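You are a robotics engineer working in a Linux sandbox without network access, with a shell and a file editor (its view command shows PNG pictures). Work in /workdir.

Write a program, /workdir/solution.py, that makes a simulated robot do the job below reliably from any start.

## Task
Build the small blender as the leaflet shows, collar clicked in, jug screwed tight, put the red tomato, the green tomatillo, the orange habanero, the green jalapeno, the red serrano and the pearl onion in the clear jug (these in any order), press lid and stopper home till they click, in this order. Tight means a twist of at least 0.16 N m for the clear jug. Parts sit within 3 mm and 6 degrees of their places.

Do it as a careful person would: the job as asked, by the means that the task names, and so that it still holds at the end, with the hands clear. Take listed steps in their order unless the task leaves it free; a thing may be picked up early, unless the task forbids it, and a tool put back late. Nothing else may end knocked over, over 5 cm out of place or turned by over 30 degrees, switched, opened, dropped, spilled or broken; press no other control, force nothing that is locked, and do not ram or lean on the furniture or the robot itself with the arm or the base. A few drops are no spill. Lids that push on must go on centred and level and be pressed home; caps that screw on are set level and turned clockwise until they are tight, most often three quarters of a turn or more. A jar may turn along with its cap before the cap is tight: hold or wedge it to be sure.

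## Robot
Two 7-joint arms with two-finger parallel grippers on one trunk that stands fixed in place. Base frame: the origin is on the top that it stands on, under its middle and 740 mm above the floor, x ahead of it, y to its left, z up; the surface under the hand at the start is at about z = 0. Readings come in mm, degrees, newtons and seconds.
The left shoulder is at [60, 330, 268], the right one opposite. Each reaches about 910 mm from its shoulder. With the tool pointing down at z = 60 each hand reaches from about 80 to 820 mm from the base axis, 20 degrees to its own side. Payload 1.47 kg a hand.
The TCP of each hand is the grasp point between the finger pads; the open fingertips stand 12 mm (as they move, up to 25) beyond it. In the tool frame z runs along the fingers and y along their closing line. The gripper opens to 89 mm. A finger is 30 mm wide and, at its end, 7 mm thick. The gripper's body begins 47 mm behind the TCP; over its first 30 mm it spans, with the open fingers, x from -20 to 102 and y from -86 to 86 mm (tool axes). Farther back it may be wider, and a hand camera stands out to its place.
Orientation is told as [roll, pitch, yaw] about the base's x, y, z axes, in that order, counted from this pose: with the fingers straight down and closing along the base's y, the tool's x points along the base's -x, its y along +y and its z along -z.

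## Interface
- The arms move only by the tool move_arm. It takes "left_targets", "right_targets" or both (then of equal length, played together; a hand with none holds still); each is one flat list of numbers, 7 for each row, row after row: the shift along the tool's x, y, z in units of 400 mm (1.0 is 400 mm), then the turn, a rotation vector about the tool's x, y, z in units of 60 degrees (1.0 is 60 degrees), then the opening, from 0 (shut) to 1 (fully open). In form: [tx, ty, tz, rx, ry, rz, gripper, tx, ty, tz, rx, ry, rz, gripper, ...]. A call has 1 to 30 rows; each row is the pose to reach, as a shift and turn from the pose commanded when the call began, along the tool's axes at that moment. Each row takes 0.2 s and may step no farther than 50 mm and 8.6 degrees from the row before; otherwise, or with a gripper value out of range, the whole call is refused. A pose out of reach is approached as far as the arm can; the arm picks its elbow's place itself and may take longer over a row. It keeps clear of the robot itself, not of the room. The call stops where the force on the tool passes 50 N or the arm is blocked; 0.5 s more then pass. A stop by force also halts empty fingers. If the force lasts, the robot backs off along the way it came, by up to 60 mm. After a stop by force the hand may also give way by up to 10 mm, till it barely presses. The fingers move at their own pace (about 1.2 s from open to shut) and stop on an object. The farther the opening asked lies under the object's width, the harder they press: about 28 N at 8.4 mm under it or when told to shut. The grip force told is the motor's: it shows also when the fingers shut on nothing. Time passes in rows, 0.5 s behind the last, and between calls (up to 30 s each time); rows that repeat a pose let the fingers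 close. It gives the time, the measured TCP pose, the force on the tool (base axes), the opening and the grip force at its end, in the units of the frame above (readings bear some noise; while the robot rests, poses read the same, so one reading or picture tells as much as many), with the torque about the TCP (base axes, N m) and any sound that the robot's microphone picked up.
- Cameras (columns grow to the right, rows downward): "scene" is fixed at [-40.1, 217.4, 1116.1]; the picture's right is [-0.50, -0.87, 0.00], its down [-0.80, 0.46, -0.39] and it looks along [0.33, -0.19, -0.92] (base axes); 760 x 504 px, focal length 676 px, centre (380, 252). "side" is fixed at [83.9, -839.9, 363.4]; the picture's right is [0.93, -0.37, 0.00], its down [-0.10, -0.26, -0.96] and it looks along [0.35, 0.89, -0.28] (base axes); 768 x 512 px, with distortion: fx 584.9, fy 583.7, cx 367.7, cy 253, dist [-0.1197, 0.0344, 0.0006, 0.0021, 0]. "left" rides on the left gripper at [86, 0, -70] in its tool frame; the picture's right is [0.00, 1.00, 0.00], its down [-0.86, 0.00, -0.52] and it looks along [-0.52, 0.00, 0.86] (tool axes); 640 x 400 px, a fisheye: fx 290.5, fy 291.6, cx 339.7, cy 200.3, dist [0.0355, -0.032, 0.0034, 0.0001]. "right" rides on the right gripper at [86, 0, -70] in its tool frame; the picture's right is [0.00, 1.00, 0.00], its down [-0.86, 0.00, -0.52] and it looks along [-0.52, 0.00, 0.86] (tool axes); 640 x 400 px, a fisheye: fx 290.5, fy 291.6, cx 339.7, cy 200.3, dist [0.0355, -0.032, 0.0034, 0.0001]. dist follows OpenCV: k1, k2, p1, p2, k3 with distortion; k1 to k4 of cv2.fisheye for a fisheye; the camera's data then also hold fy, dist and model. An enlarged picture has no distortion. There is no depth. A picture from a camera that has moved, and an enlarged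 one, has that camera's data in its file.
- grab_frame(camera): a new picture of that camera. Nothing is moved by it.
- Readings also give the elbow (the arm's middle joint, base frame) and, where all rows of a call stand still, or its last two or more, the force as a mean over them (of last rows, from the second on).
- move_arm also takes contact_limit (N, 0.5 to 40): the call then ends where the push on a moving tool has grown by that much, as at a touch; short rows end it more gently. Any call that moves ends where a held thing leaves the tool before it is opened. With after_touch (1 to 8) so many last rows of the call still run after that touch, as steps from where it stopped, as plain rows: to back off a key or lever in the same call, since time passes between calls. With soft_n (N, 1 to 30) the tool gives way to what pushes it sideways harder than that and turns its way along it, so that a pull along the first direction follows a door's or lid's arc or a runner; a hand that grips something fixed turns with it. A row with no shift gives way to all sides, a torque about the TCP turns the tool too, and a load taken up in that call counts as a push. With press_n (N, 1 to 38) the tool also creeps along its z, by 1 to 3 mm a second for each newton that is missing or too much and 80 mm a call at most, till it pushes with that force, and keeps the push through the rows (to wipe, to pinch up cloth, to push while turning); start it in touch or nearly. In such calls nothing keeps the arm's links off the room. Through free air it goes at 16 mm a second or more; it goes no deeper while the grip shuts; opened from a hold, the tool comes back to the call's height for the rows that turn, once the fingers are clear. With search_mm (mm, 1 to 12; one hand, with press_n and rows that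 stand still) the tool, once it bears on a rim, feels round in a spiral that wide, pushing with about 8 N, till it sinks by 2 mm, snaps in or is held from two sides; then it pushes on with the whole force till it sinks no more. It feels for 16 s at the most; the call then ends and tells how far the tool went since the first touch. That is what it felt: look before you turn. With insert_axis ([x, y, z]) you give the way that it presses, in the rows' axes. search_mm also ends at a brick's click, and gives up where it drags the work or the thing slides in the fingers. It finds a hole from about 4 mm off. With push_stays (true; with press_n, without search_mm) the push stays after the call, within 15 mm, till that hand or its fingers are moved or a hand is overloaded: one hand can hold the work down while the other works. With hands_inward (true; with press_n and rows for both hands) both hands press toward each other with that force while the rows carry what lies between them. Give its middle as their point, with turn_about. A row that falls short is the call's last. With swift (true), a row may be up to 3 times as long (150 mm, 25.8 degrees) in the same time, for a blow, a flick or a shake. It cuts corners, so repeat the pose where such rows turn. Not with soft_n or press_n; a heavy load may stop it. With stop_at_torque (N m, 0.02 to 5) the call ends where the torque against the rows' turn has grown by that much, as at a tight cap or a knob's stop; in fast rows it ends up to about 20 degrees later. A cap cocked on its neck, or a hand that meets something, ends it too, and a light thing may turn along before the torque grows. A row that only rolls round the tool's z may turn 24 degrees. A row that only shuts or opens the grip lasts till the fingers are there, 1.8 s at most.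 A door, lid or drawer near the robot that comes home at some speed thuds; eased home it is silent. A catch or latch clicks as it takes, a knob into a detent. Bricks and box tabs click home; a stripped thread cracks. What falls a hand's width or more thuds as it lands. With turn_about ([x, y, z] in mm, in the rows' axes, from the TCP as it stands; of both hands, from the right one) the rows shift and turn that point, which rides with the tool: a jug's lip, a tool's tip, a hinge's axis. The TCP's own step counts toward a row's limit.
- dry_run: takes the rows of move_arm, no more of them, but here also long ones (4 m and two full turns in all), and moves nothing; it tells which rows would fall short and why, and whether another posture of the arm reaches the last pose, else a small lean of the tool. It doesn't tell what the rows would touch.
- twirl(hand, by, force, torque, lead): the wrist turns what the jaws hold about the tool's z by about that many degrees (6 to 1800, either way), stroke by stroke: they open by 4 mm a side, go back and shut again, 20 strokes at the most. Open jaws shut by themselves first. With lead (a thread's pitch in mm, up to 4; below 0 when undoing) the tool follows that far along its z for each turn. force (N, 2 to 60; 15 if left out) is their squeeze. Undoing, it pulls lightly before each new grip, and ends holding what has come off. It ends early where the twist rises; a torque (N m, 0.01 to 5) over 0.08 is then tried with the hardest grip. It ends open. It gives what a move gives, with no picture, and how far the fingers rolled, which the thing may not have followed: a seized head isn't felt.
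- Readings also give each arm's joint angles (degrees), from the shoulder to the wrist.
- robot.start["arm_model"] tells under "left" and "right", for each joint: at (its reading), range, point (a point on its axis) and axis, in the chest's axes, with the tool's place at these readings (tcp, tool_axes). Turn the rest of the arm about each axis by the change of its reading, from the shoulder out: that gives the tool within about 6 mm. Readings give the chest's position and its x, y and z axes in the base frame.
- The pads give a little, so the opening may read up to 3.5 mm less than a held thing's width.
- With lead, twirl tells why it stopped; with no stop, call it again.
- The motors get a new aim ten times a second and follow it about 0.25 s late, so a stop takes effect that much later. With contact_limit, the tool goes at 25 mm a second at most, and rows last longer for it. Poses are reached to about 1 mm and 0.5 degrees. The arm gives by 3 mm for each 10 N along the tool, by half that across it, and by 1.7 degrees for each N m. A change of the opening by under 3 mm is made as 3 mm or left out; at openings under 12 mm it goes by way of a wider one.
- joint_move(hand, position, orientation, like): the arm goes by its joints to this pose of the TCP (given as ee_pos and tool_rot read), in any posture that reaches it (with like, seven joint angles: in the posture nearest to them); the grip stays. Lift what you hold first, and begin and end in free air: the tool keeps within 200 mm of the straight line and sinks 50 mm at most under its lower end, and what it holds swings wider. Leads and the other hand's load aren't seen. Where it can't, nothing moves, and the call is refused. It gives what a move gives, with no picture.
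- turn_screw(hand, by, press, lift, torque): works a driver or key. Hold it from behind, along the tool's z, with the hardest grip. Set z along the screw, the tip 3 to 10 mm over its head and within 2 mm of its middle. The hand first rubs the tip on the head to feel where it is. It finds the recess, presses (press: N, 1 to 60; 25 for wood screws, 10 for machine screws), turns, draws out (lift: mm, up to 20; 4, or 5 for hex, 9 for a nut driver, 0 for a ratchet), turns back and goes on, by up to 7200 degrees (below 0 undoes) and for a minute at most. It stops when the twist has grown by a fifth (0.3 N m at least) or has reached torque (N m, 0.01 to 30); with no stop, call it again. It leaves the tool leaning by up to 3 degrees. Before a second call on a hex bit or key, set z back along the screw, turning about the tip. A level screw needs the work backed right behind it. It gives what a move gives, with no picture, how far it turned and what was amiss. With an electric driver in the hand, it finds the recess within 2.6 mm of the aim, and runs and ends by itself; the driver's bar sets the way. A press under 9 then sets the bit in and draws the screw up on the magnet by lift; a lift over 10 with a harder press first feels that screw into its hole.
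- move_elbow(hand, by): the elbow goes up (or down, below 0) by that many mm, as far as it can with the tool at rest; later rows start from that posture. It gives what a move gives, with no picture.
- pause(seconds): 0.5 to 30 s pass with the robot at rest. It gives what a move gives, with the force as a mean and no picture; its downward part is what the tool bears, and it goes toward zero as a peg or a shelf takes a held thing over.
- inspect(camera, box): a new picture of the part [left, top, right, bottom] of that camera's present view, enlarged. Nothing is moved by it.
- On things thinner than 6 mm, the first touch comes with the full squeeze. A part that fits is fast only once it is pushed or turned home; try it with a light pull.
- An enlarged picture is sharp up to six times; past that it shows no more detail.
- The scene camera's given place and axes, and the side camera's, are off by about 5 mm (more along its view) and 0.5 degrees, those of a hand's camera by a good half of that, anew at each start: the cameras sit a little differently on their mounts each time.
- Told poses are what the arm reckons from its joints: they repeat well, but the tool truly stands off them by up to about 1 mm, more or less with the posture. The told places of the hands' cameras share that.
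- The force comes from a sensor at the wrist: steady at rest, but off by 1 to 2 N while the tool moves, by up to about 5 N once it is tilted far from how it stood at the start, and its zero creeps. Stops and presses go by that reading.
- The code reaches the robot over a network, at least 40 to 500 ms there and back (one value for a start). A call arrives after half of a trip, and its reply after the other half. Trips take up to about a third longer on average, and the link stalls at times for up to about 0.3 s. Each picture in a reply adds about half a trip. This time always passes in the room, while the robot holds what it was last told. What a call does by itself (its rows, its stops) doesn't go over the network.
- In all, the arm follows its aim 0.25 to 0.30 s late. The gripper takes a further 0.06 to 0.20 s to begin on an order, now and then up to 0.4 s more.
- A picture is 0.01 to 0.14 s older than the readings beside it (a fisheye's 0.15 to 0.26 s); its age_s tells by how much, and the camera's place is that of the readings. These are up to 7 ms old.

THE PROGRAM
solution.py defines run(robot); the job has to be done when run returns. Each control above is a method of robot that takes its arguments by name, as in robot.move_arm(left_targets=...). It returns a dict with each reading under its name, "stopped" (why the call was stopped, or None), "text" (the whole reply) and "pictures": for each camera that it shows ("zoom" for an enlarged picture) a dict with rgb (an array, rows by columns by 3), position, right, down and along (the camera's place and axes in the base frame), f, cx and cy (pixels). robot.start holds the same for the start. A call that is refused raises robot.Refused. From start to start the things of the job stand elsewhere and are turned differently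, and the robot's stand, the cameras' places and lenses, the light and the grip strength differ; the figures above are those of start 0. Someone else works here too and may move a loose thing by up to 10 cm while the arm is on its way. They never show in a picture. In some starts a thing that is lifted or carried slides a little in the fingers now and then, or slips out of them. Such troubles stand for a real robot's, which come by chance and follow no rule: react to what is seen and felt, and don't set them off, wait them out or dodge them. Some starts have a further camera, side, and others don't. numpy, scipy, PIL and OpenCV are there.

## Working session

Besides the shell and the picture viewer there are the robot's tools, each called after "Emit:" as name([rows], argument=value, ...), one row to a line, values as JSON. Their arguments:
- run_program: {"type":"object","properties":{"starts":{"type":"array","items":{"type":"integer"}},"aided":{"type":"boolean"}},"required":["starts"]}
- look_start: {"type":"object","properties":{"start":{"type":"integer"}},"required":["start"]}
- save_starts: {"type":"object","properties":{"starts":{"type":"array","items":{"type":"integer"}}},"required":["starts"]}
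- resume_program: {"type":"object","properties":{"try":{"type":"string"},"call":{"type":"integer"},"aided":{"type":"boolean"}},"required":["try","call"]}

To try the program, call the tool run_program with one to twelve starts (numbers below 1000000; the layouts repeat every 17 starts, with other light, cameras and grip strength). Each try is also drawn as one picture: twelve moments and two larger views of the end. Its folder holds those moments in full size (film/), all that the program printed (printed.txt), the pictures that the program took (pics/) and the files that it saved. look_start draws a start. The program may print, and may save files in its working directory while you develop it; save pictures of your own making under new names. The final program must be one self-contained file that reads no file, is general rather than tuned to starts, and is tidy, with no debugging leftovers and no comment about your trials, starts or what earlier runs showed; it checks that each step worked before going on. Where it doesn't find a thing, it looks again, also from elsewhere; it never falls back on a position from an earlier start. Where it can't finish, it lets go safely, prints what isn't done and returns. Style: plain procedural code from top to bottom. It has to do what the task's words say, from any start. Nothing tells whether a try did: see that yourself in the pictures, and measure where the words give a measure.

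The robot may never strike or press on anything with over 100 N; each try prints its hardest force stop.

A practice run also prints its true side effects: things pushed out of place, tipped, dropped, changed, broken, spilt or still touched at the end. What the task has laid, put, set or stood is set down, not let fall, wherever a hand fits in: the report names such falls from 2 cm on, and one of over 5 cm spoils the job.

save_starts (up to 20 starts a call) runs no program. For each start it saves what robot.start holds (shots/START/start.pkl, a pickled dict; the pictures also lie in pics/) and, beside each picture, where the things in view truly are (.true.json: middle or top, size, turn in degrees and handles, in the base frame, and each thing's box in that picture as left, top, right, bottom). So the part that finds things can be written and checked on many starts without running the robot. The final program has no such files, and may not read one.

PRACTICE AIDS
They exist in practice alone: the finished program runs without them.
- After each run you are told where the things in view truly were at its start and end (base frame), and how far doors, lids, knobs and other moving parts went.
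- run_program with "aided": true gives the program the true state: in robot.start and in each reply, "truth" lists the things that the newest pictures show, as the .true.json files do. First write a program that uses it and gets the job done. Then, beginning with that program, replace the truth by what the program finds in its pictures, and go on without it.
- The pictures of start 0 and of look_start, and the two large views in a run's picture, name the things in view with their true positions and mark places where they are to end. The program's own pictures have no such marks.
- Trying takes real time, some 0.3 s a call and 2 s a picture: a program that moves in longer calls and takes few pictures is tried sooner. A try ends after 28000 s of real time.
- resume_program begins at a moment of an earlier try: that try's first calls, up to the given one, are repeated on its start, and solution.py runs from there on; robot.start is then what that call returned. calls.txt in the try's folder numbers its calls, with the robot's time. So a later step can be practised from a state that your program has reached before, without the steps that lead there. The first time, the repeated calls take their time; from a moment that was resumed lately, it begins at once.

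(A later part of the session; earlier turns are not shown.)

```bash
cd /workdir && for d in runs/061_*; do echo == $d; sed -n '/measure jug/,$p' $d/log.txt | cut -c1-150 | head -48; done
```

```text
== runs/061_start186
    99     measure jug: #14 sup 0.72 ctr-err [1.23 0.15 2.1 ] yaw 0 tilt 84.6/85
   106     measure collar: #15 sup 0.65 err [-0.18 -1.1   0.67] tilt 6.1/6 yaw 3
--- plain locate done
   110     measure collar: #16 sup 0.66 err [-0.53 -0.21 -1.74] tilt 6.0/6 yaw 3
look 1 left True [225.8 -36.3 330.4]
   122     measure collar: #17 sup 0.90 err [ 0.55 -0.84 -0.22] tilt 5.4/6 yaw 3
look 2 right True [223.9  58.2 330.5]
   133     measure collar: #18 sup 0.88 err [-0.81  0.33 -1.12] tilt 6.0/6 yaw 3
look 3 left True [ 267.7 -130.8  293.4]
--- three looks done
   138             measure collar: #19 sup 0.65 err [-0.14 -0.53 -0.36] tilt 5.9/6 yaw 3
   138             measure collar: #19 sup 0.38 err [-17.26   4.07  19.34] tilt 66.9/6 yaw 24
   138             measure collar: #19 sup 0.50 err [-53.65  62.76  19.06] tilt 66.6/6 yaw -1
   138             measure collar: #19 sup 0.52 err [ 9.82 44.29 16.6 ] tilt 89.2/6 yaw 82
   138             measure collar: #19 sup 0.36 err [-4.67 46.47 19.2 ] tilt 69.0/6 yaw -7
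   138             measure collar: #19 sup 0.46 err [-84.6   62.98  18.58] tilt 67.1/6 yaw -1
   159           sight_fallen collar: #22 True err [ 0.03 -0.88  0.84] tilt 6.7/6 yaw 2 TRUE collar [204.0, 12.0, 14.0] yaw 177.0 tilt 6 z [0.0, 28.0]
   187       start_on : right total 0.4 {} z-axis [ 0.12 -0.   -0.99] x-axis [0.87 0.48 0.1 ]
   191         measure collar: #23 sup 0.88 err [-0.   -0.5  -0.07] tilt 6.3/6 yaw 3
   198         touch right: False short [-0.17  0.32  0.4 ] F [0.  0.1 0. ] 
   200       gripped collar w=57.5 f=27.3 rel [ 0.1 -0.2 24.4]
   202       gripped collar w=57.5 f=27.7 rel [ 0.2 -0.  24.2]
   204       take collar right: True w=57.5 f=27.2 TRUE collar [205.0, 12.0, 140.0] yaw 177.0 tilt 6 z [125.0, 154.0]
   209       start_on : right total 0.0 {'yaw': 180} z-axis [-0.  0. -1.] x-axis [0.63 0.78 0.  ]
   211         measure blender: #24 sup 0.74 err [ 0.47 -0.72 -0.07] tilt 0.0/0 yaw 1
   216       touch right: False short [ 0.37 -0.86 -0.63] F [-0.1 -0.4 -0.5] [  0.41  -0.74 134.37]TRUE collar [292.0, -221.0, 145.0] yaw -159.0 tilt 
   217         measure blender: #25 sup 0.82 err [ 0.25 -0.7   0.01] tilt 0.0/0 yaw 1
   219         measure collar: #26 sup 0.85 err [-0.38  0.13 -0.13] tilt 0.2/0 yaw 0
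   219     bring collar right: True
   223       touch right: False short [-0.8   0.24  0.27] F [-0.1 -0.2 -0.4] [ -0.71   0.26 106.27]TRUE collar [291.0, -219.0, 116.0] yaw -159.0 tilt 
   230       settle right: foot [  0.19  -0.04 106.17]
   233       touch right: True short [-0.2 -0.2  6.1] F [-0.4 -0.3  0.7] [ 0.04 -0.28 93.27]TRUE collar [292.0, -220.0, 103.0] yaw -159.0 tilt 0 z [93
   233     lower collar right: True
   236   put_in collar: TRUE collar [292.0, -220.0, 103.0] yaw -159.0 tilt 0 z [93.0, 113.0]
   247     touch right: True short [ 0.75 -0.11  2.52] F [-0.2 -0.4  0.5] 
      [move_arm t=253.6 stop=None reach=False heard=snap]
   261   press_home collar right: TRUE collar [291.0, -220.0, 102.0] yaw -159.0 tilt 0 z [92.0, 112.0]
   261 fit_collar : done TRUE collar [291.0, -220.0, 102.0] yaw -159.0 tilt 0 z [92.0, 112.0]
== runs/061_start220
    80     measure jug: #14 sup 0.69 ctr-err [ 2.33 -0.13  2.48] yaw 0 tilt 84.5/85
    84     measure collar: #15 sup 0.63 err [ 0.24 -1.06 -1.33] tilt 5.3/6 yaw 3
--- plain locate done
    87     measure collar: #16 sup 0.59 err [ 0.5  -0.67 -2.35] tilt 5.8/6 yaw 3
look 1 left True [225.3 -36.  327.9]
    96     measure collar: #17 sup 0.92 err [-0.   -2.47 -0.67] tilt 5.4/6 yaw 3
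look 2 right True [224.   58.2 328.2]
   106     measure collar: #18 sup 0.88 err [-0.09 -0.33 -2.27] tilt 5.6/6 yaw 3
look 3 left True [ 268.9 -131.1  291.5]
--- three looks done
   110             measure collar: #19 sup 0.68 err [ 0.56 -1.14 -1.11] tilt 6.5/6 yaw 3
   122           sight_fallen collar: #22 True err [-0.03 -0.77  0.4 ] tilt 6.6/6 yaw -1 TRUE collar [204.0, 12.0, 14.0] yaw 177.0 tilt 6 z [0.0, 28.0
   148       start_on : right total 0.4 {} z-axis [ 0.11 -0.01 -0.99] x-axis [0.89 0.44 0.1 ]
   152         measure collar: #23 sup 0.89 err [ 0.46 -0.87 -0.16] tilt 6.0/6 yaw 3
   157         touch right: False short [ 0.47  0.25 -0.11] F [ 0.1 -0.5 -0.1] 
   159       gripped collar w=57.6 f=27.8 rel [-0.9 -0.5 23.6]
   160       gripped collar w=57.6 f=27.5 rel [-0.8 -0.4 23.6]
   162       take collar right: True w=57.6 f=27.2 TRUE collar [203.0, 12.0, 140.0] yaw 177.0 tilt 6 z [126.0, 155.0]
   166       start_on : right total 0.0 {'yaw': 180} z-axis [-0.  0. -1.] x-axis [0.63 0.78 0.  ]
   167         measure blender: #24 sup 0.75 err [ 0.41 -1.58 -0.1 ] tilt 0.0/0 yaw 1
   170       touch right: False short [-0.67 -0.42 -0.15] F [ 0.  -0.1 -0.4] [ -0.68  -0.55 134.85]TRUE collar [290.0, -220.0, 145.0] yaw -158.0 tilt 
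   172         measure blender: #25 sup 0.80 err [ 0.22 -1.25  0.1 ] tilt 0.1/0 yaw 1
   173         measure collar: #26 sup 0.88 err [ 0.31 -0.49 -0.36] tilt 0.1/0 yaw -1
   173     bring collar right: True
   176       touch right: False short [ 0.42 -0.47 -0.76] F [-0.1 -0.3 -0.4] [  0.6   -0.34 105.24]TRUE collar [292.0, -220.0, 115.0] yaw -159.0 tilt 
   182       settle right: foot [  0.09   0.31 105.65]
   185       touch right: True short [-0.3  0.3  7. ] F [0.  0.1 0.2] [-0.21  0.61 93.65]TRUE collar [291.0, -220.0, 103.0] yaw -158.0 tilt 0 z [93.0,
   185     lower collar right: True
   186   put_in collar: TRUE collar [291.0, -220.0, 103.0] yaw -159.0 tilt 0 z [93.0, 113.0]
   199     touch right: True short [0.58 0.14 2.82] F [-0.3 -0.1  0.4] 
      [move_arm t=205.8 stop=None reach=False heard=snap]
   212   press_home collar right: TRUE collar [291.0, -220.0, 102.0] yaw -159.0 tilt 0 z [92.0, 112.0]
   212 fit_collar : done TRUE collar [291.0, -220.0, 102.0] yaw -159.0 tilt 0 z [92.0, 112.0]
== runs/061_start254
    91     measure jug: #14 sup 0.79 ctr-err [1.82 0.01 1.34] yaw 0 tilt 84.6/85
    96     measure collar: #15 sup 0.54 err [ 0.17 -0.68 -1.82] tilt 4.8/6 yaw 3
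--- plain locate done
    99     measure collar: #16 sup 0.60 err [ 0.46 -0.65 -1.57] tilt 6.0/6 yaw 3
look 1 left True [225.4 -36.1 327.9]
   110     measure collar: #17 sup 0.92 err [ 0.24 -1.5  -0.8 ] tilt 5.6/6 yaw 3
look 2 right True [224.1  58.8 327.7]
   122     measure collar: #18 sup 0.88 err [-0.03 -0.69 -1.6 ] tilt 6.2/6 yaw 3
look 3 left True [ 269.  -130.7  291.5]
--- three looks done
   127             measure collar: #19 sup 0.60 err [ 0.38 -0.69 -1.47] tilt 5.2/6 yaw 3
   127             measure collar: #19 sup 0.53 err [10.62 43.24 17.13] tilt 89.0/6 yaw 80
   127             measure collar: #19 sup 0.52 err [-55.22  62.37  18.64] tilt 66.9/6 yaw -1
   127             measure collar: #19 sup 0.48 err [-31.83  62.31  18.69] tilt 66.4/6 yaw -0
   143           sight_fallen collar: #22 False err [-0.03 -0.69 -1.6 ] tilt 6.2/6 yaw 2 TRUE collar [204.0, 12.0, 14.0] yaw 177.0 tilt 6 z [0.0, 28.0
   143         sight collar left: #22 False err [-0.03 -0.69 -1.6 ] tilt 6.2/6 yaw 2
   170             measure collar: #23 sup 0.89 err [-0.18 -1.57 -0.31] tilt 5.5/6 yaw 3
   170             measure collar: #23 sup 0.75 err [ 25.13 -46.8   17.12] tilt 88.4/6 yaw -70
   170             measure collar: #23 sup 0.33 err [  5.06 -19.36  19.44] tilt 66.0/6 yaw -12
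   170             measure collar: #23 sup 0.60 err [-21.3  -12.55  19.95] tilt 69.7/6 yaw 1
   170             measure collar: #23 sup 0.33 err [ 7.94 20.16 17.56] tilt 109.9/6 yaw 3
   170             measure collar: #23 sup 0.65 err [24.63 53.03 16.61] tilt 88.4/6 yaw -70
   170             measure collar: #23 sup 0.49 err [ 25.66 -87.55  16.54] tilt 90.8/6 yaw 89
   170             measure collar: #23 sup 0.58 err [ 25.44 -89.85  16.98] tilt 88.3/6 yaw -69
   196           sight_fallen collar: #26 False err [-0.03 -0.69 -1.6 ] tilt 6.2/6 yaw 2 TRUE collar [204.0, 12.0, 14.0] yaw 177.0 tilt 6 z [0.0, 28.0
   196         sight collar right: #26 False err [-0.03 -0.69 -1.6 ] tilt 6.2/6 yaw 2
   220             measure collar: #27 sup 0.87 err [ 0.31 -1.29 -0.4 ] tilt 6.3/6 yaw 3
   220             measure collar: #27 sup 0.50 err [  2.26 -42.39  18.97] tilt 116.7/6 yaw 3
   220             measure collar: #27 sup 0.80 err [13.17 49.86 17.25] tilt 48.1/6 yaw 3
   220             measure collar: #27 sup 0.53 err [-81.91  -8.81  17.77] tilt 114.0/6 yaw 24
   220             measure collar: #27 sup 0.79 err [-87.99  50.13  16.88] tilt 48.2/6 yaw 3
   220             measure collar: #27 sup 0.78 err [-68.29  50.1   16.87] tilt 48.2/6 yaw 3
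   220             measure collar: #27 sup 0.36 err [  15.73 -120.33   17.29] tilt 92.9/6 yaw -63
   240           sight_fallen collar: #30 False err [-0.03 -0.69 -1.6 ] tilt 6.2/6 yaw 2 TRUE collar [204.0, 12.0, 14.0] yaw 177.0 tilt 6 z [0.0, 28.0
   240         sight collar left: #30 False err [-0.03 -0.69 -1.6 ] tilt 6.2/6 yaw 2
   262             measure collar: #31 sup 0.40 err [194.98 254.05  17.32] tilt 107.4/6 yaw 18
   262             measure collar: #31 sup 0.51 err [133.1  310.07  19.98] tilt 71.4/6 yaw -24
   262             measure collar: #31 sup 0.51 err [129.02 290.84  19.84] tilt 69.9/6 yaw -24
   262             measure collar: #31 sup 0.39 err [181.89 296.04  17.47] tilt 92.0/6 yaw -50
   262             measure collar: #31 sup 0.28 err [109.48 305.7   17.8 ] tilt 112.3/6 yaw 25
   280           sight_fallen collar: #34 False err [-0.03 -0.69 -1.6 ] tilt 6.2/6 yaw 2 TRUE collar [204.0, 12.0, 14.0] yaw 177.0 tilt 6 z [0.0, 28.0
   280         sight collar left: #34 False err [-0.03 -0.69 -1.6 ] tilt 6.2/6 yaw 2
   307             measure collar: #35 sup 0.28 err [ 116.72 -637.91   -4.3 ] tilt 178.8/6 yaw 3
   307             measure collar: #35 sup 0.26 err [ 161.65 -676.97   16.5 ] tilt 87.6/6 yaw 70
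   307             measure collar: #35 sup 0.27 err [  37.42 -542.     19.13] tilt 67.9/6 yaw -5
   307             measure collar: #35 sup 0.34 err [ 137.53 -561.79   17.6 ] tilt 93.1/6 yaw -20
   307           sight_fallen collar: #35 False err [-0.03 -0.69 -1.6 ] tilt 6.2/6 yaw 2 TRUE collar [204.0, 12.0, 14.0] yaw 177.0 tilt 6 z [0.0, 28.0
   307         sight collar right: #35 False err [-0.03 -0.69 -1.6 ] tilt 6.2/6 yaw 2
```

```bash
cd /workdir && ls && cat mk.sh && wc -l src/*.py && diff -r src src_060
```

```text
__pycache__
dev
mk.sh
my
pics
runs
shots
solution.py
src
src_044
src_048
src_049
src_050
src_051
src_052
src_056
src_058
src_060
start0
tools_list.py
#!/bin/bash
# mk.sh [dev script]: builds solution.py from src/, with the dev helpers if a script is named
cd /workdir
if [ -z "$1" ]; then cat src/*.py > solution.py; else cat src/*.py dev/dbg.py $(for f in "$@"; do echo dev/$f.py; done) > solution.py; fi
python3 -m py_compile solution.py
  452 src/a_base.py
   47 src/b_view.py
  232 src/c_edges.py
  137 src/d_spot.py
  377 src/e_sight.py
  286 src/f_pick.py
  275 src/g_place.py
   92 src/h_run.py
 1898 total
diff -r src/c_edges.py src_060/c_edges.py
129c129
<         view[blur] = cv2.GaussianBlur(np.log(view["rgb"].astype(np.float32) + 8), (0, 0), blur)
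---
>         view[blur] = cv2.GaussianBlur(np.log(view["rgb"].astype(np.float32) + 14), (0, 0), blur)
diff -r src/e_sight.py src_060/e_sight.py
113c113
<     """A spotted place's score, less where the thing was missed before or where blender, leaflet or robot stand."""
---
>     """A spotted place's score, less where the blender or the leaflet stands or where the thing was missed before."""
116d115
<     on_robot = min(apart(place[:, 3], foot) for foot in (read_chest() + 25 * X, *map(shoulder, HANDS))) < 70
118c117
<     return score - 0.1 * misses - (on_blender or on_robot or (x > 10 and abs(y) < 250))
---
>     return score - 0.1 * misses - (on_blender or (x > 10 and abs(y) < 250))
225,228c224
<     """Finds a loose thing: where it was last seen, where else it may be, and then by searching the table afresh.
< 
<     The likeliest place is viewed from up to three sides, as the hand's own shadow or a glare may hide the thing.
<     """
---
>     """Finds a loose thing: where it was last seen, where else it may be, and then by searching the table afresh."""
235c231
<         for point in 3 * points[:1] + points[1:]:
---
>         for point in points:
237,241c233,234
<             if hand:
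<                 look = option(hand, [tool(hand)], FULL_OPENING)
<                 if sight(name, hand, point, 110):
<                     return
<                 state["tried"].append(look)
---
>             if hand and sight(name, hand, point, 110):
>                 return
diff -r src/f_pick.py src_060/f_pick.py
204,206c204
<         state["missed"].append((name, middle_of(name)))
<         del things[name]
<         return
---
>         raise Trouble(f"the {name} has fallen over where no hand can turn it")
```

```bash
cd /workdir && cat src/e_sight.py
```

```text
# ---------------------------------------------------------------- measuring things where they lie

# Height and width of the diameter across which a fallen part is taken, and the tilt up to which it counts as standing.
WAISTS = {"collar": (11, 58, 14), "rotor": (12, 48, 36), "stopper": (15, 37, 10)}


def tipped(angle, count):
    """No tilt, and a tilt by that angle in each of count directions."""
    return [np.eye(4)] + [turn(carry(turn(Z, way), X), angle) for way in np.arange(count) * 360 / count]


def lowest(name, pose):
    """The height of a part's lowest point."""
    return min(carry(pose, level * Z)[2] - outer * np.hypot(*pose[:2, 2])
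               for _, outer, *levels in MODELS[name]["solid"] for level in levels)


def fallen_poses(name, point, step, grounds):
    """Poses, about step degrees apart, of a part that may lie any way up at a point, on grounds of those heights."""
    poses = [tilt @ shift(0, 0, -12) for angle in np.arange(0, 181, step)
             for tilt in tipped(angle, int(360 / step * np.sin(np.radians(angle))) + 1)[1:]]
    return [shift(point[:2], ground - lowest(name, pose)) @ pose for pose in poses for ground in grounds]


def resting_poses(name, place):
    """The poses in which a part may rest at a spotted place."""
    x, y = place[:2, 3]
    if name == "jug":
        middle = shift(x, y, 54) @ turn(Z, bearing(place[:3, 0]))
        return [middle @ turn(Z, yaw) @ turn(Y, lean) @ turn(Z, roll) @ shift(0, 0, -75)
                for yaw in range(-15, 16, 3) for lean in (85, 90) for roll in (-60, 60)]
    feet, tilts = {"motor": ((0, -6, 6), tipped(0, 0)), "rotor": ((7,), tipped(30, 12)),
                   "gasket": ((16, 8, 0), tipped(20, 8))}.get(name, ((8, 0), tipped(7, 6)))
    return [shift(x, y, foot + 12) @ tilt @ shift(0, 0, -12) for tilt in tilts for foot in feet]


def measure(name, poses, view, reach=15, rise=4):
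    """A part's pose from its edges, starting from the first and the likeliest of the poses, and its support."""
    lean = {"motor": 0.3, "blender": 0.3, "collar": 4, "rotor": 4, "gasket": 3, "jug": 3}.get(name, 1.5)
    spread = [3, 3, rise, lean, lean, 6 if name == "jug" else 0.01]
    coarse = 1.6 if name == "jug" else 1
    starts = [search_edges(name, pose, [view], reach * coarse, max(1.5, reach / 30) * coarse) for pose in poses]
    starts = starts[:1] + best_first(starts[1:])[:7]
    fits = [fit_edges(name, pose, [view], spread, 2.5 * coarse) for _, pose in starts]
    return max(fits, key=lambda fit: fit[1] - 0.008 * min(slant(fit[0]), 20 if name == "gasket" else 10))


def find_tabs(view, belief):
    """Turns the collar's pose to where its tabs show, by their edges and by having the colour of its rim.

    The belief tells how well earlier pictures bore out each degree of half a turn.
    """
    def colours(points):
        return sample(softened(view, 1.3), project(view, carry(pose, points)))

    pose = things["collar"] @ turn(Z, -bearing(things["collar"][:3, 0]))
    rim = np.median(colours(np.insert(oval(27), 2, 20, axis=1)[None]), axis=(0, 1))
    tabs = [(x, y, 7) for x in (-35, -32, 32, 35) for y in (-2, 2)]
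    differences = colours([carry(turn(Z, yaw), tabs) for yaw in range(180)]) - rim
    alike = np.exp(-3 * np.linalg.norm(differences - 0.8 * differences.mean(-1, keepdims=True), axis=-1)).mean(1)
    edges = np.prod([find_slots(edge, pose, view) for edge in ("tab left", "tab right", "tab end")], axis=0)
    state["tabs"] = belief * (np.cbrt(edges) * alike + 0.02)
    things["collar"] = pose @ turn(Z, state["tabs"].argmax())


def note_pose(name, pose, view, belief):
    """Notes where a part lies, turned to the collar's tabs or to the ribs on which the gasket may rest."""
    things[name] = pose
    if name == "collar":
        find_tabs(view, belief)
    if name == "gasket":
        scores = ndimage.gaussian_filter1d(find_slots("ribs", pose, view), 7, mode="wrap")
        things[name] = pose @ turn(Z, scores.argmax())


def middle_of(name):
    return carry(things[name], Z * {"motor": 92, "jug": 75}.get(name, 12))


def breadth(name):
    return 100 if name == "jug" else max(x + radius for x, radius, _, _ in BULK[name])


def borne_out(name, support):
    return support > {"motor": 0.6, "jug": 0.38}.get(name, 0.5)


def shows_handle(pose, view):
    """Whether the picture is teal where a jug in that pose has its handle."""
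    points = np.vstack([np.linspace(start, end, 3) for start, end, *_ in MODELS["jug"]["tubes"]])
    level, fits = shades(sample(view["rgb"], project(view, carry(pose, points))[None]).astype(np.float32), "teal")
    return np.mean(fits * np.minimum(level, 1)) > 0.25


def shows_colour(name, pose, view):
    """Whether the picture is black round the waist of a part in that pose; the rotor mirrors any colour."""
    height, width, _ = WAISTS[name]
    points = carry(pose, np.insert(oval(width / 2 - 2), 2, height, axis=1))
    colour = np.median(sample(view["rgb"], project(view, points)[None]), axis=(0, 1))
    dark = colour.max() < 0.7 * np.percentile(view["rgb"].max(-1), 75)
    return name == "rotor" or dark and np.ptp(colour) < 0.45 * (colour.max() + 12)


def find_onion_outline(place, view):
    """How plainly the onion's outline, which stays crisp under a shadow, shows near a place, and where it does."""
    roundness, pose = search_edges("onion's outline", placed(eye(view), place[:3, 3]), [view], 18, 1.5)
    return roundness, shift(pose[:3, 3])


def promise(name, score, place):
    """A spotted place's score, less where the thing was missed before or where blender, leaflet or robot stand."""
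    misses = sum(thing == name and apart(point, place[:, 3]) < 25 for thing, point in state["missed"])
    on_blender = name != "motor" and "motor" in things and apart(place[:, 3], axis_point(0)) < 65
    on_robot = min(apart(place[:, 3], foot) for foot in (read_chest() + 25 * X, *map(shoulder, HANDS))) < 70
    x, y, _ = relative(things["leaflet"], place)[:3, 3] if name != "leaflet" and "leaflet" in things else -X
    return score - 0.1 * misses - (on_blender or on_robot or (x > 10 and abs(y) < 250))


def sight(name, hand, point, reach):
    """Looks for a loose thing within reach of a point, from where the hand is; true if it was found."""
    view = close_view(hand, point, reach + breadth(name) + 15)
    found = [(promise(name, score, place) - apart(place[:, 3], point) / 1000, place)
             for score, place in spot(name, [view], point, reach)]
    if name == "motor":
        found.append((1, search_edges(name, shift(point[:2], 0), [view], reach, 2.5)[1]))
    if name in state["upset"]:
        return sight_fallen(name, view, [place for score, place in best_first(found)[:8] if score > 0.2])
    for score, place in best_first(found)[:3]:
        if score < (0.5 if name in VEGETABLES and reach > 20 else 0.35):
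            break
        if name == "onion":
            roundness, place = find_onion_outline(place, view)
            if roundness < 0.45 and score < 0.75:
                continue
        if name in VEGETABLES:
            things[name] = placed(place, [*place[:2, 3], 8])
            return True
        pose, support = measure(name, resting_poses(name, place), view)
        if borne_out(name, support) and (name != "jug" or shows_handle(pose, view)):
            note_pose(name, pose, view, 1)
            return True
    return False


def sight_fallen(name, view, places):
    """Views the likeliest of the places from three sides for a part that may lie any way up; true if it is there."""
    fits = [measure(name, fallen_poses(name, place[:, 3], 22.5, [4]), view) for place in places]
    found = best_first((support + shows_colour(name, pose, view), pose) for pose, support in fits if support > 0.45)
    if not found:
        return False
    point, views = carry(found[0][1], 12 * Z), []
    for aside in -80, 0, 80:
        hand = look_at(point, HANDS, 220, aside)
        if hand:
            views.append(close_view(hand, point, breadth(name) + 32))
    if len(views) < 2:
        return False
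    starts = best_first(search_edges(name, pose, views, 20, 2) for pose in fallen_poses(name, point, 15, [0, 8]))
    fits = [fit_edges(name, start, views, [4, 4, 4, 10, 10, 0.01], 4) for _, start in starts[:16]]
    pose, support = max(fits, key=lambda fit: fit[1])
    weakest = min(fit_edges(name, pose, [view], [0.01] * 6)[1] for view in views)
    if support < 0.45 or weakest < 0.3 or not any(shows_colour(name, pose, view) for view in views):
        return False
    note_pose(name, pose, views[-1], 1)
    return True


def sight_closely(name, hand):
    """Measures a thing from just above it; false if it isn't where it was."""
    if name in VEGETABLES:
        return sight(name, hand, middle_of(name), 15)
    view = close_view(hand, middle_of(name), breadth(name) + 22)
    others = [] if name == "jug" else resting_poses(name, shift(middle_of(name)))
    pose, support = measure(name, [things[name], *others], view, 7)
    if not borne_out(name, support):
        return False
    note_pose(name, pose, view, state["tabs"])
    return True


def look_at(point, hands, distance, aside=0, lean=15):
    """Takes one of the hands to where its camera looks steeply down on a point; gives that hand."""
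    options = []
    for hand in hands:
        outward = point - shoulder(hand)
        options += [option(hand, [viewpoint(point, bearing(outward) + off, pitch, distance)], FULL_OPENING,
                           ((off - aside) / 40) ** 2 + ((pitch - lean) / 10) ** 2 + np.linalg.norm(outward) / 200)
                    for off in range(-90, 91, 15) for pitch in (-5, 5, 15, 25)]
    way = start_on(options)
    return way and way["hand"]


def leads(name):
    """The places where a thing may lie, the likeliest first."""
    found = [(promise(name, score, place), place) for score, place in state["spotted"][name]]
    return [place for score, place in best_first(found) if score > 0.25]


def assume(name):
    """Takes a thing that hasn't been seen from close by to lie at its likeliest place."""
    if name not in things and leads(name):
        things[name] = resting_poses(name, leads(name)[0])[0] if name in MODELS else leads(name)[0]


def survey(aside=0):
    """Looks over the whole table and notes, for each thing, the places where it may lie."""
    views = []
    for hand, side in zip(HANDS, (1, -1)):
        for x, y in (390, 430), (210, 470), (270, 90):
            if look_at(np.array([x, side * y + aside, 0.0]), [hand], 540, aside):
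                views.append(wide_view(hand))
    state["spotted"] = {name: spot(name, views, np.array([360, -60]), np.array([290, 760])) for name in LOOKS}
    assume("leaflet")


def may_have_fallen(name):
    """Notes that a part may lie any way up from now on."""
    if name in WAISTS:
        state["upset"].add(name)


def locate(name):
    """Finds a loose thing: where it was last seen, where else it may be, and then by searching the table afresh.

    The likeliest place is viewed from up to three sides, as the hand's own shadow or a glare may hide the thing.
    """
    for aside, distance in (0, 420), (50, 420), (-50, 420), (-15, 260):
        if aside:
            may_have_fallen(name)
            survey(aside)
        points = [middle_of(name)] if name in things and not aside else []
        points += [lead[:3, 3] for lead in leads(name)[:5] if not points or apart(lead[:3, 3], points[0]) > 60]
        for point in 3 * points[:1] + points[1:]:
            hand = look_at(point, HANDS, distance, aside)
            if hand:
                look = option(hand, [tool(hand)], FULL_OPENING)
                if sight(name, hand, point, 110):
                    return
                state["tried"].append(look)
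    raise Trouble(f"the {name} wasn't found")


def calibrate(hand):
    """Finds how a camera truly sits on its hand, by viewing the motor from three sides; true if it worked."""
    centre = middle_of("motor")
    outward = bearing(centre - shoulder(hand))
    options = []
    for lean in 0, 10, 20, -10:
        tilt = shift(centre) @ turn(carry(turn(Z, outward), Y), -lean) @ shift(-centre)
        for spread in 100, 80, 60:
            for off in -30, 0, 30:
                path = [tilt @ viewpoint(centre, outward + off + side * spread, 0, 155) for side in (-1, 0, 1)]
                cost = (abs(lean) + 100 - spread) / 8
                options.append(option(hand, [above(hand, path[0]), *path], FULL_OPENING, cost))
    way = start_on(options)
    views, poses, mount = [], [], state["mount"][hand]
    for pose in way["path"][1:] if way else []:
        move(hand, pose)
        views.append(close_view(hand, centre, 80))
        pose, support = measure("motor", resting_poses("motor", shift(centre)), views[-1])
        if not borne_out("motor", support):
            return False
        poses.append(pose)
    if not way or solve_mount(views, poses) > 0.8:
        state["mount"][hand] = mount
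        return False
    poses = [measure("motor", [shift(*centre[:2], 0)], view)[0] for view in views]
    slots = sum(find_slots("slots", pose, view) for pose, view in zip(poses, views))
    things["motor"] = shift(*np.mean(poses, axis=0)[:2, 3], 0) @ turn(Z, slots.argmax())
    return True


def axis_point(height):
    return np.array([*things["motor"][:2, 3], height])


def move_blender(by):
    things.update({part: shift(by[:2], 0) @ things[part] for part in state["built"] if part in things})


def sight_blender(hand, reach):
    """Measures the blender within reach of where it stood and notes its place; gives the picture, if it shows."""
    MODELS["blender"] = blender_model()
    top, tall = MODELS["blender"]["rings"][0][1], "jug" in state["built"]
    view = close_view(hand, axis_point(top - 30 * tall), 70 + 25 * tall + reach)
    starts = [things["motor"], search_edges("blender", things["motor"], [view], reach, 2.5)[1]]
    pose, support = measure("blender", starts, view, 4.5, 0.7)
    if support < 0.45:
        return None
    by = carry(pose, Z * top) - axis_point(top)
    if reach < 20 or np.linalg.norm(by[:2]) > 4:
        move_blender(by)
    return dict(view, top=carry(pose, Z * top))


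def find_blender(hands):
    """Looks for the blender with one of the hands, which are empty, and measures it from close by; gives that hand."""
    height = 200 if "jug" in state["built"] else 100
    for aside in 0, 50, -50:
        hand = look_at(axis_point(height), hands, 360, aside)
        if hand and sight_blender(hand, 120):
            if "collar" not in state["built"]:
                found = calibrate(hand)
            else:
                found = look_at(axis_point(height), [hand], height + 70, aside) and sight_blender(hand, 8)
            if found:
                return hand
    raise Trouble("the blender wasn't found again")


def sight_load(hand):
    """Measures how a part lies in the fingers."""
    name, held = state["held"][hand]
    view = close_view(hand, carry(tool(hand) @ held, 12 * Z), breadth(name) + 20)
    starts = [view["tool"] @ held, *(search_edges(name, shift(0, 0, -sunk) @ view["tool"] @ held, [view], 15, 1.5)[1]
                                     for sunk in (0, 4, 8))]
    pose, support = measure(name, starts, view, 3, 2)
    if support > 0.35:
        state["held"][hand] = name, relative(view["tool"], pose)


def side_views(helper):
    """Two pictures of what hangs over the collar, from different sides, each set right by the collar's place in it."""
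    views, headings = [], []
    for _ in range(4):
        options = [option(helper, [viewpoint(axis_point(150), heading, pitch, distance)], FULL_OPENING,
                          distance / 100 + sum(20 * np.cos(np.radians(heading - seen)) ** 4 for seen in headings),
                          heading=heading)
                   for heading in range(0, 360, 15) for pitch in (-25, -35, 85) for distance in (260, 330)
                   if all(abs(wrap(heading - seen, 180)) > 35 for seen in headings)]
        way = start_on(options)
        blender = way and sight_blender(helper, 20)
        if blender:
            view = close_view(helper, axis_point(185), 105)
            views.append(dict(view, tool=shift(112 * Z - blender["top"]) @ view["tool"]))
            headings.append(way["heading"])
        elif way:
            state["tried"].append(way)
        park(helper)
        if len(views) == 2:
            break
    return [dict(view, tool=shift(axis_point(0)) @ view["tool"]) for view in views]


def locate_foot(pose, views):
    """The jug's pose with its foot where the sight lines to it cross, and how far they pass each other."""
    for reach, step in (9, 0.5), (3, 0.2):
        feet = np.array([search_edges("jug's foot", pose, [view], reach, step)[1][:3, 3] for view in views])
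        lines = unit(feet - [eye(view)[:3, 3] for view in views])
        across = np.eye(3) - lines[:, None] * lines[..., None]
        pose = placed(pose, np.linalg.solve(across.sum(0), np.einsum("nij,nj->i", across, feet)))
    return pose, np.linalg.norm(np.einsum("nij,nj->ni", across, feet - pose[:3, 3]), axis=1).sum()


def sight_hanging_jug(hand):
    """The other hand measures how the held jug hangs over the collar; true if it could."""
    guess = tool(hand) @ state["held"][hand][1]
    things["jug"], state["busy"] = guess, hand
    try:
        views = side_views(other(hand))
    finally:
        del things["jug"]
        state["busy"] = None
    if len(views) < 2:
        return False
    pose = guess
    for pivot in 149, 0, 0:
        starts = [pose @ shift(0, 0, pivot) @ tilt @ shift(0, 0, -pivot) for tilt in tipped(2.5, 6) + tipped(6, 12)]
        fits = [fit_edges("jug", start, views, [3, 3, 3, 3, 3, 6], 4) for start in starts]
        pose, support = max(fits, key=lambda fit: fit[1])
        pose, gap = locate_foot(pose, views)
    if support < 0.29 or gap > 1.5 or np.linalg.norm((pose - guess)[:3, 3]) > 30:
        return False
    state["held"][hand] = "jug", relative(tool(hand), pose)
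    return True
```

```bash
cd /workdir && cat dev/ds.py dev/e51.py dev/log.py dev/dbg.py | head -220; cat runs/061_start254/printed.txt | head -80
```

```text
import sys,glob,pickle,cv2,numpy as np,re
sys.path.insert(0,'/workdir/dev')
_src=''.join(open(f).read() for f in sorted(glob.glob('/workdir/src/*.py')))
exec(compile(_src,'src','exec'))
from gt import *
np.set_printoptions(precision=2,suppress=True,linewidth=200)
class _R0: start=pickle.load(open('/workdir/shots/1/start.pkl','rb'))
begin(_R0)
def load(run,tag=None):
    out=[]
    with open(f'{run}/views.pkl','rb') as f:
        while True:
            try: v=pickle.load(f)
            except EOFError: break
            if tag and not re.match(tag,v['tag']): continue
            v['rgb']=cv2.imdecode(v['rgb'],1); v['run']=run; v['start']=int(run.split('start')[-1]); out.append(v)
    return out
def runs(a,b=None): return [r for r in sorted(glob.glob('/workdir/runs/*_start*')) if a<=int(r.split('/')[-1].split('_')[0])<=(b or a) and glob.glob(r+'/views.pkl')]
def sheet(ims,out,cols=6,w=320,h=None,labels=None):
    h=h or w; T=[]
    for k,i in enumerate(ims):
        if i.ndim==2: i=np.dstack([i]*3)
        i=np.ascontiguousarray(np.clip(i,0,255).astype(np.uint8)); s=min(w/i.shape[1],h/i.shape[0]); i=cv2.resize(i,None,fx=s,fy=s,interpolation=cv2.INTER_AREA)
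        c=np.zeros((h,w,3),np.uint8); c[:i.shape[0],:i.shape[1]]=i[:h,:w]
        if labels: cv2.putText(c,str(labels[k]),(3,13),0,0.45,(0,0,0),3); cv2.putText(c,str(labels[k]),(3,13),0,0.45,(255,255,0),1)
        T.append(c)
    while len(T)%cols: T.append(np.zeros_like(T[0]))
    cv2.imwrite('/workdir/my/'+out,np.vstack([np.hstack(T[i:i+cols]) for i in range(0,len(T),cols)])[...,::-1])
def draw(v,name,pose,gamma=0.65,img=None):
    im=np.ascontiguousarray((255*(v['rgb']/255.)**gamma).astype(np.uint8)) if img is None else img
    P,T,W=visible_edges(name,pose,v)
    for p,w in zip(project(v,carry(pose,P)),W):
        if w>0 and np.all(abs(p)<3000): cv2.circle(im,(int(p[0]*8),int(p[1]*8)),10,(255,0,255),-1,cv2.LINE_AA,3)
    return im
def reset():
    for h in HANDS: state['mount'][h]=np.eye(4)
def mvals(h,v):
    seat=shift(v['camera'][:3,3]); M=np.linalg.inv(seat)@state['mount'][h]@seat
    return np.r_[M[:3,3],rotation_of(M)]
RUN={int(r.split('start')[-1]):r for r in runs(32,34)}
import os
MO=pickle.load(open('/workdir/my/mounts.pkl','rb')) if os.path.exists('/workdir/my/mounts.pkl') else {}
def use(v):
    state['mount'][v['hand']]=v['mount'] if not np.allclose(v['mount'],np.eye(4)) else MO.get((v['start'],v['hand']),np.eye(4)); return v


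def run(robot):
    begin(robot)
    get_bearings()
    locate("collar"); log('--- plain locate done')
    _s=sight; cnt=[0]
    def fake(*a):
        cnt[0]+=1; r=_s(*a); log('look',cnt[0],a[1],r,tool(a[1])[:3,3]); return r and cnt[0]>2
    globals()['sight']=fake
    locate("collar"); log('--- three looks done')
    globals()['sight']=_s
    state["tried"].clear()
    may_have_fallen("collar")
    fit_collar()
    print('collar in')
# logging wrappers (dev only)
import functools,traceback
def T(): return state['reading']['time_s']
def _mid(n,P): return carry(P,[0,0,{'jug':75,'motor':92}.get(n,12)])
def _err(n,P):
    n={'blender':'motor'}.get(n,n)
    if n not in TRUE or P is None: return ''
    t=RAW[n]
    if n=='jug': return f"ctr-err {carry(P,[23,0,74.7])-t['centre']} yaw {wrap(bearing(P[:,0])-t['yaw']):.0f} tilt {slant(P):.1f}/{t['tilt']}"
    return f"err {_mid(n,P)-_mid(n,TRUE[n])} tilt {slant(P):.1f}/{t['tilt']}"+(f" yaw {wrap(bearing(P[:,0])-t['yaw'],180):.0f}" if n in('collar','motor','jalapeno','serrano') else '')
def _tr(n):
    t=RAW.get(n); return f"TRUE {n} {t['centre']} yaw {t['yaw']} tilt {t['tilt']} z {t['foot_top_z']}" if t and 'centre' in t else ''
def logged(name,before=None,after=None):
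    f=globals()[name]
    @functools.wraps(f)
    def g(*a,**k):
        TAG.append(name+' '+' '.join(x for x in a if isinstance(x,str)))
        if before: before(*a,**k)
        try: r=f(*a,**k)
        finally: tag=TAG.pop()
        if after:
            try: s=after(r,*a,**k)
            except Exception as e: s=f'logerr {e!r}'
            if s is not None: log(f"{T():6.0f} {'  '*(len(TAG)-1)}{tag}: {s}")
        return r
    globals()[name]=g
NV=[0]
def _keep(r,*a,**k):
    NV[0]+=1; keep(r,TAG[-1],no=NV[0],things={k:v.copy() for k,v in things.items()},t=T())
logged('close_view',after=_keep); logged('wide_view',after=_keep)
logged('survey',after=lambda r,*a:' '.join(f"{n[:4]}:"+','.join('%d'%np.linalg.norm((p[:3,3]-_mid(n,TRUE[n]))[:2]) for p in leads(n)[:2]) for n in sorted(state['spotted']) if n in TRUE and n!='leaflet'))
logged('measure',after=lambda r,n,*a,**k:f"#{NV[0]} sup {r[1]:.2f} {_err(n,r[0])}")
logged('sight',after=lambda r,n,*a,**k:f"#{NV[0]} {r} {_err(n,things.get(n))}" if n in VEGETABLES or not r else None)
logged('sight_closely'); logged('sight_load'); logged('sight_blender')
logged('solve_mount',after=lambda r,*a:f"{r:.2f}")
logged('calibrate',after=lambda r,h:f"{r} {_err('motor',things['motor'])}")
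def _gaps(h,p,j):
    b=np.vstack([hand_balls(state["opening"][h]), load_balls(h)]); j0=read(h,'joint angles')
    b=arm_balls(h,np.linspace(j0,j,16),np.tile(b,(16,1,1))); c,g=clearance(b[:,:-4]),gap_between(b,arm_now(other(h)))
    RAW['_g']=(g.min(),f"room {c[0]:.0f}/{c.min():.0f}/{c[-1]:.0f} arm {g[0]:.0f}/{g.min():.0f}/{g[-1]:.0f} from {j0.round().astype(int).tolist()} to {j.round().astype(int).tolist()} other {read(other(h),'joint angles').round().astype(int).tolist()}")
logged('swing',before=_gaps,after=lambda r,h,p,j:None if r and RAW['_g'][0]>25 else f"{'near' if r else 'refused'} {RAW['_g'][1]}")
logged('reaches',after=lambda r,*a:None if r else 'falls short')
logged('start_on',after=lambda r,o,*a:'NO WAY of %d'%len(o) if not r else (f"{r['hand']} total {r['total']:.1f} { {k:r[k] for k in r if k in ('yaw','pinch')} } z-axis {r['path'][-1][:3,2]} x-axis {r['path'][-1][:3,0]}" if len(r['path'])>1 else None))
logged('take',after=lambda r,n,h,g:f"{r} w={read(h,'grip_width')} f={read(h,'grasp_force')} {_tr(n)}")
logged('touch',after=lambda r,h,g,*a:f"{r} short {tool(h)[:3,3]-g[:3,3]} F {force(h)} "+(str((tool(h)@state['held'][h][1])[:3,3]-axis_point(0))+_tr(state['held'][h][0]) if state['held'][h] else ''))
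logged('orbit',after=lambda r,h,by,**k:f"{r:.0f} tw {twist(h):.2f} F {force(h).round(1)} z {tool(h)[2,3]:.1f} rel {(RAW['jug']['yaw']-RAW['motor']['yaw'])%360:.0f} m {RAW['motor']['yaw']} {RAW['motor']['centre'][:2]} foot {RAW['jug']['foot_top_z'][0]} tilt {RAW['jug']['tilt']}")
for _n in('bring','lower','catch_thread'): logged(_n,after=lambda r,*a:str(r is not None and r is not False))
logged('back_off',before=lambda n,h:log('BACKOFF',T(),n,tool(h)[:3,3],read(h,'grip_width'),read(h,'grasp_force'),_tr(n))); logged('find_blender',after=lambda r,*a:str(r)); logged('sight_gasket',after=lambda r,*a:f'z {r[2,3]:.1f} tilt {slant(r):.1f} '+_tr('gasket')); logged('feel_in',before=lambda n,h,z:RAW.__setitem__('_t',(T(),tool(h)[:3,3])),after=lambda r,n,h,z:None if T()==RAW['_t'][0] else f'{r} took {T()-RAW["_t"][0]:.0f}s by {tool(h)[:3,3]-RAW["_t"][1]} '+_tr(n)); logged('tamp_gasket',after=lambda r,*a:_tr('gasket')); logged('stroke',before=lambda h:log('offset',round(twist(h),3)),after=lambda r,*a:f'{r}'); logged('pick_up'); logged('locate')
logged('put_in',after=lambda r,n:_tr(n)); logged('press_home',after=lambda r,n,*a:_tr(n)); logged('screw_tight',after=lambda r:_tr('jug')+_tr('gasket'))
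def _snap(n):
    def b(*a,**k):
        with open('states.pkl','ab') as f: pickle.dump((n+' '+' '.join(x for x in a if isinstance(x,str)),T(),{k:v for k,v in state.items() if k not in('robot','reading')},dict(things)),f)
    return b
for _n in('fit_collar','fit_rotor','fit_gasket','fit_jug','screw_tight','add_vegetable','fit_lid','fit_stopper'): logged(_n,before=_snap(_n),after=lambda r,*a:'done '+' | '.join(_tr(n) for n in state['built'][-1:]))
def _jugerr(h):
    P=tool(h)@state['held'][h][1]
    return f"{_err('jug',P)} foot {P[:3,3]-axis_point(0)} motor {_err('motor',things['motor'])} {_tr('jug')}"
logged('sight_hanging_jug',before=lambda h:log('   before',_jugerr(h)),after=lambda r,h:f'{r} '+_jugerr(h))
logged('travel',after=lambda r,h,p,j:None if r else 'NO TRAVEL')
logged('slide_back',before=lambda h:RAW.__setitem__('_t',(T(),)),after=lambda r,*a:None if T()==RAW['_t'][0] else 'SLID '+_tr('motor'))
logged('locate_foot',after=lambda r,p,v:f'gap {r[1]:.2f} moved {r[0][:3,3]-p[:3,3]}')
logged('steady_grip',before=lambda h:RAW.__setitem__('_t',(T(),)),after=lambda r,h:f"asked {state['opening'][h]:.1f} -> {read(h,'grip_width')} f {r:.1f} in {T()-RAW['_t'][0]:.1f}s")
_kh=keep_hold
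def keep_hold(h):
    if read(h,'grasp_force')<1.5: log(f"{T():6.0f}  LOOSE",state['held'][h][0],read(h,'grip_width'),read(h,'grasp_force'),_tr(state['held'][h][0]))
    _kh(h)
logged('settle',after=lambda r,h,g,*a:f"foot {(tool(h)@state['held'][h][1])[:3,3]-axis_point(0)}" if state['held'][h] else None)
logged('sight_fallen',after=lambda r,n,*a:f"#{NV[0]} {r} {_err(n,things.get(n))} {_tr(n)}")
logged('turn_up',after=lambda r,n:_tr(n)); logged('set_down',before=lambda n,h,p:log('   set_down pitch',p,'w',read(h,'grip_width'),_tr(n)),after=lambda r,n,*a:_tr(n))


# ======== dev only
import sys,pickle,time
sys.path.insert(0,'/workdir/dev')
from gt import true_poses, truth_file, TN
np.set_printoptions(precision=2,suppress=True,linewidth=200)
import builtins
def log(*a):
    with open('log.txt','a') as f: builtins.print(*a,file=f)
LOG=[]; TRUE={}; TAG=['']; RAW={}
_call=call
DRIFT={}; VERB=[0]
class _Proxy:
    def __init__(s,r): s.r=r; s.Refused=r.Refused; s.start=r.start
    def __getattr__(s,name):
        def f(**k):
            r=getattr(s.r,name)(**k)
            t=r.get('truth')
            if t:
                t=t['things'] if isinstance(t,dict) else t
                TRUE.update(true_poses(t)); RAW.update({TN.get(x['name'],x['name']):x for x in t}); now={TN.get(x['name']) for x in t}
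            if 'left_ee_pos' not in r: return r
            state['reading']=r
            quiet=r['stopped'] and (('contact_limit' in k and 'force on th' in r['stopped']) or ('left the tool' in r['stopped'] and not any(state['held'].values())))
            if (r['stopped'] and not quiet) or 'out of reach' in r['text'] or r.get('heard'):
                log(f"      [{name} t={r['time_s']} stop={str(r['stopped'])[:70]} reach={'out of reach' in r['text']} heard={r.get('heard')}]")
            for h in HANDS:
                if not state['held'][h]: continue
                n=state['held'][h][0]
                if not t or n not in now: continue
                rel=carry(np.linalg.inv(tool(h)),RAW[n]['centre']); key=(h,n,id(state['origin']))
                if key not in DRIFT: DRIFT[key]=REL0.get(h,rel)
                if np.linalg.norm(rel-DRIFT[key])>(3.5 if n=='jug' else 1.9) or VERB[0]:
                    log(f"{r['time_s']:6.0f}       DRIFT {n} {name} {TAG[-1]} z={tool(h)[2,3]:.0f} by {(rel-DRIFT[key]).round(1)} w={read(h,'grip_width')} f={read(h,'grasp_force')}"); DRIFT[key]=rel
            return r
        return f
REL0={}
_has_hold=has_hold
def has_hold(hand,name):
    if not state['held'][hand] and name in RAW: REL0[hand]=carry(np.linalg.inv(tool(hand)),RAW[name]['centre']); log(f"{state['reading']['time_s']:6.0f}       gripped {name} w={read(hand,'grip_width')} f={read(hand,'grasp_force')} rel {REL0[hand].round(1)}")
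    return _has_hold(hand,name)
def call(name,**k):
    if not isinstance(state['robot'],_Proxy): state['robot']=_Proxy(state['robot'])
    return _call(name,**k)
def keep(v,tag,**k):
    d=dict(v); d['rgb']=cv2.imencode('.png',np.ascontiguousarray(v['rgb']))[1]; d.update(tag=tag,true=dict(TRUE),raw=dict(RAW),mount=state['mount'][v['hand']].copy(),width=float(read(v['hand'],'grip_width')),**k)
    with open('views.pkl','ab') as f: pickle.dump(d,f)
    return v
def start_no():
    import os
    return int(os.getcwd().split('start')[-1])
collar in
```

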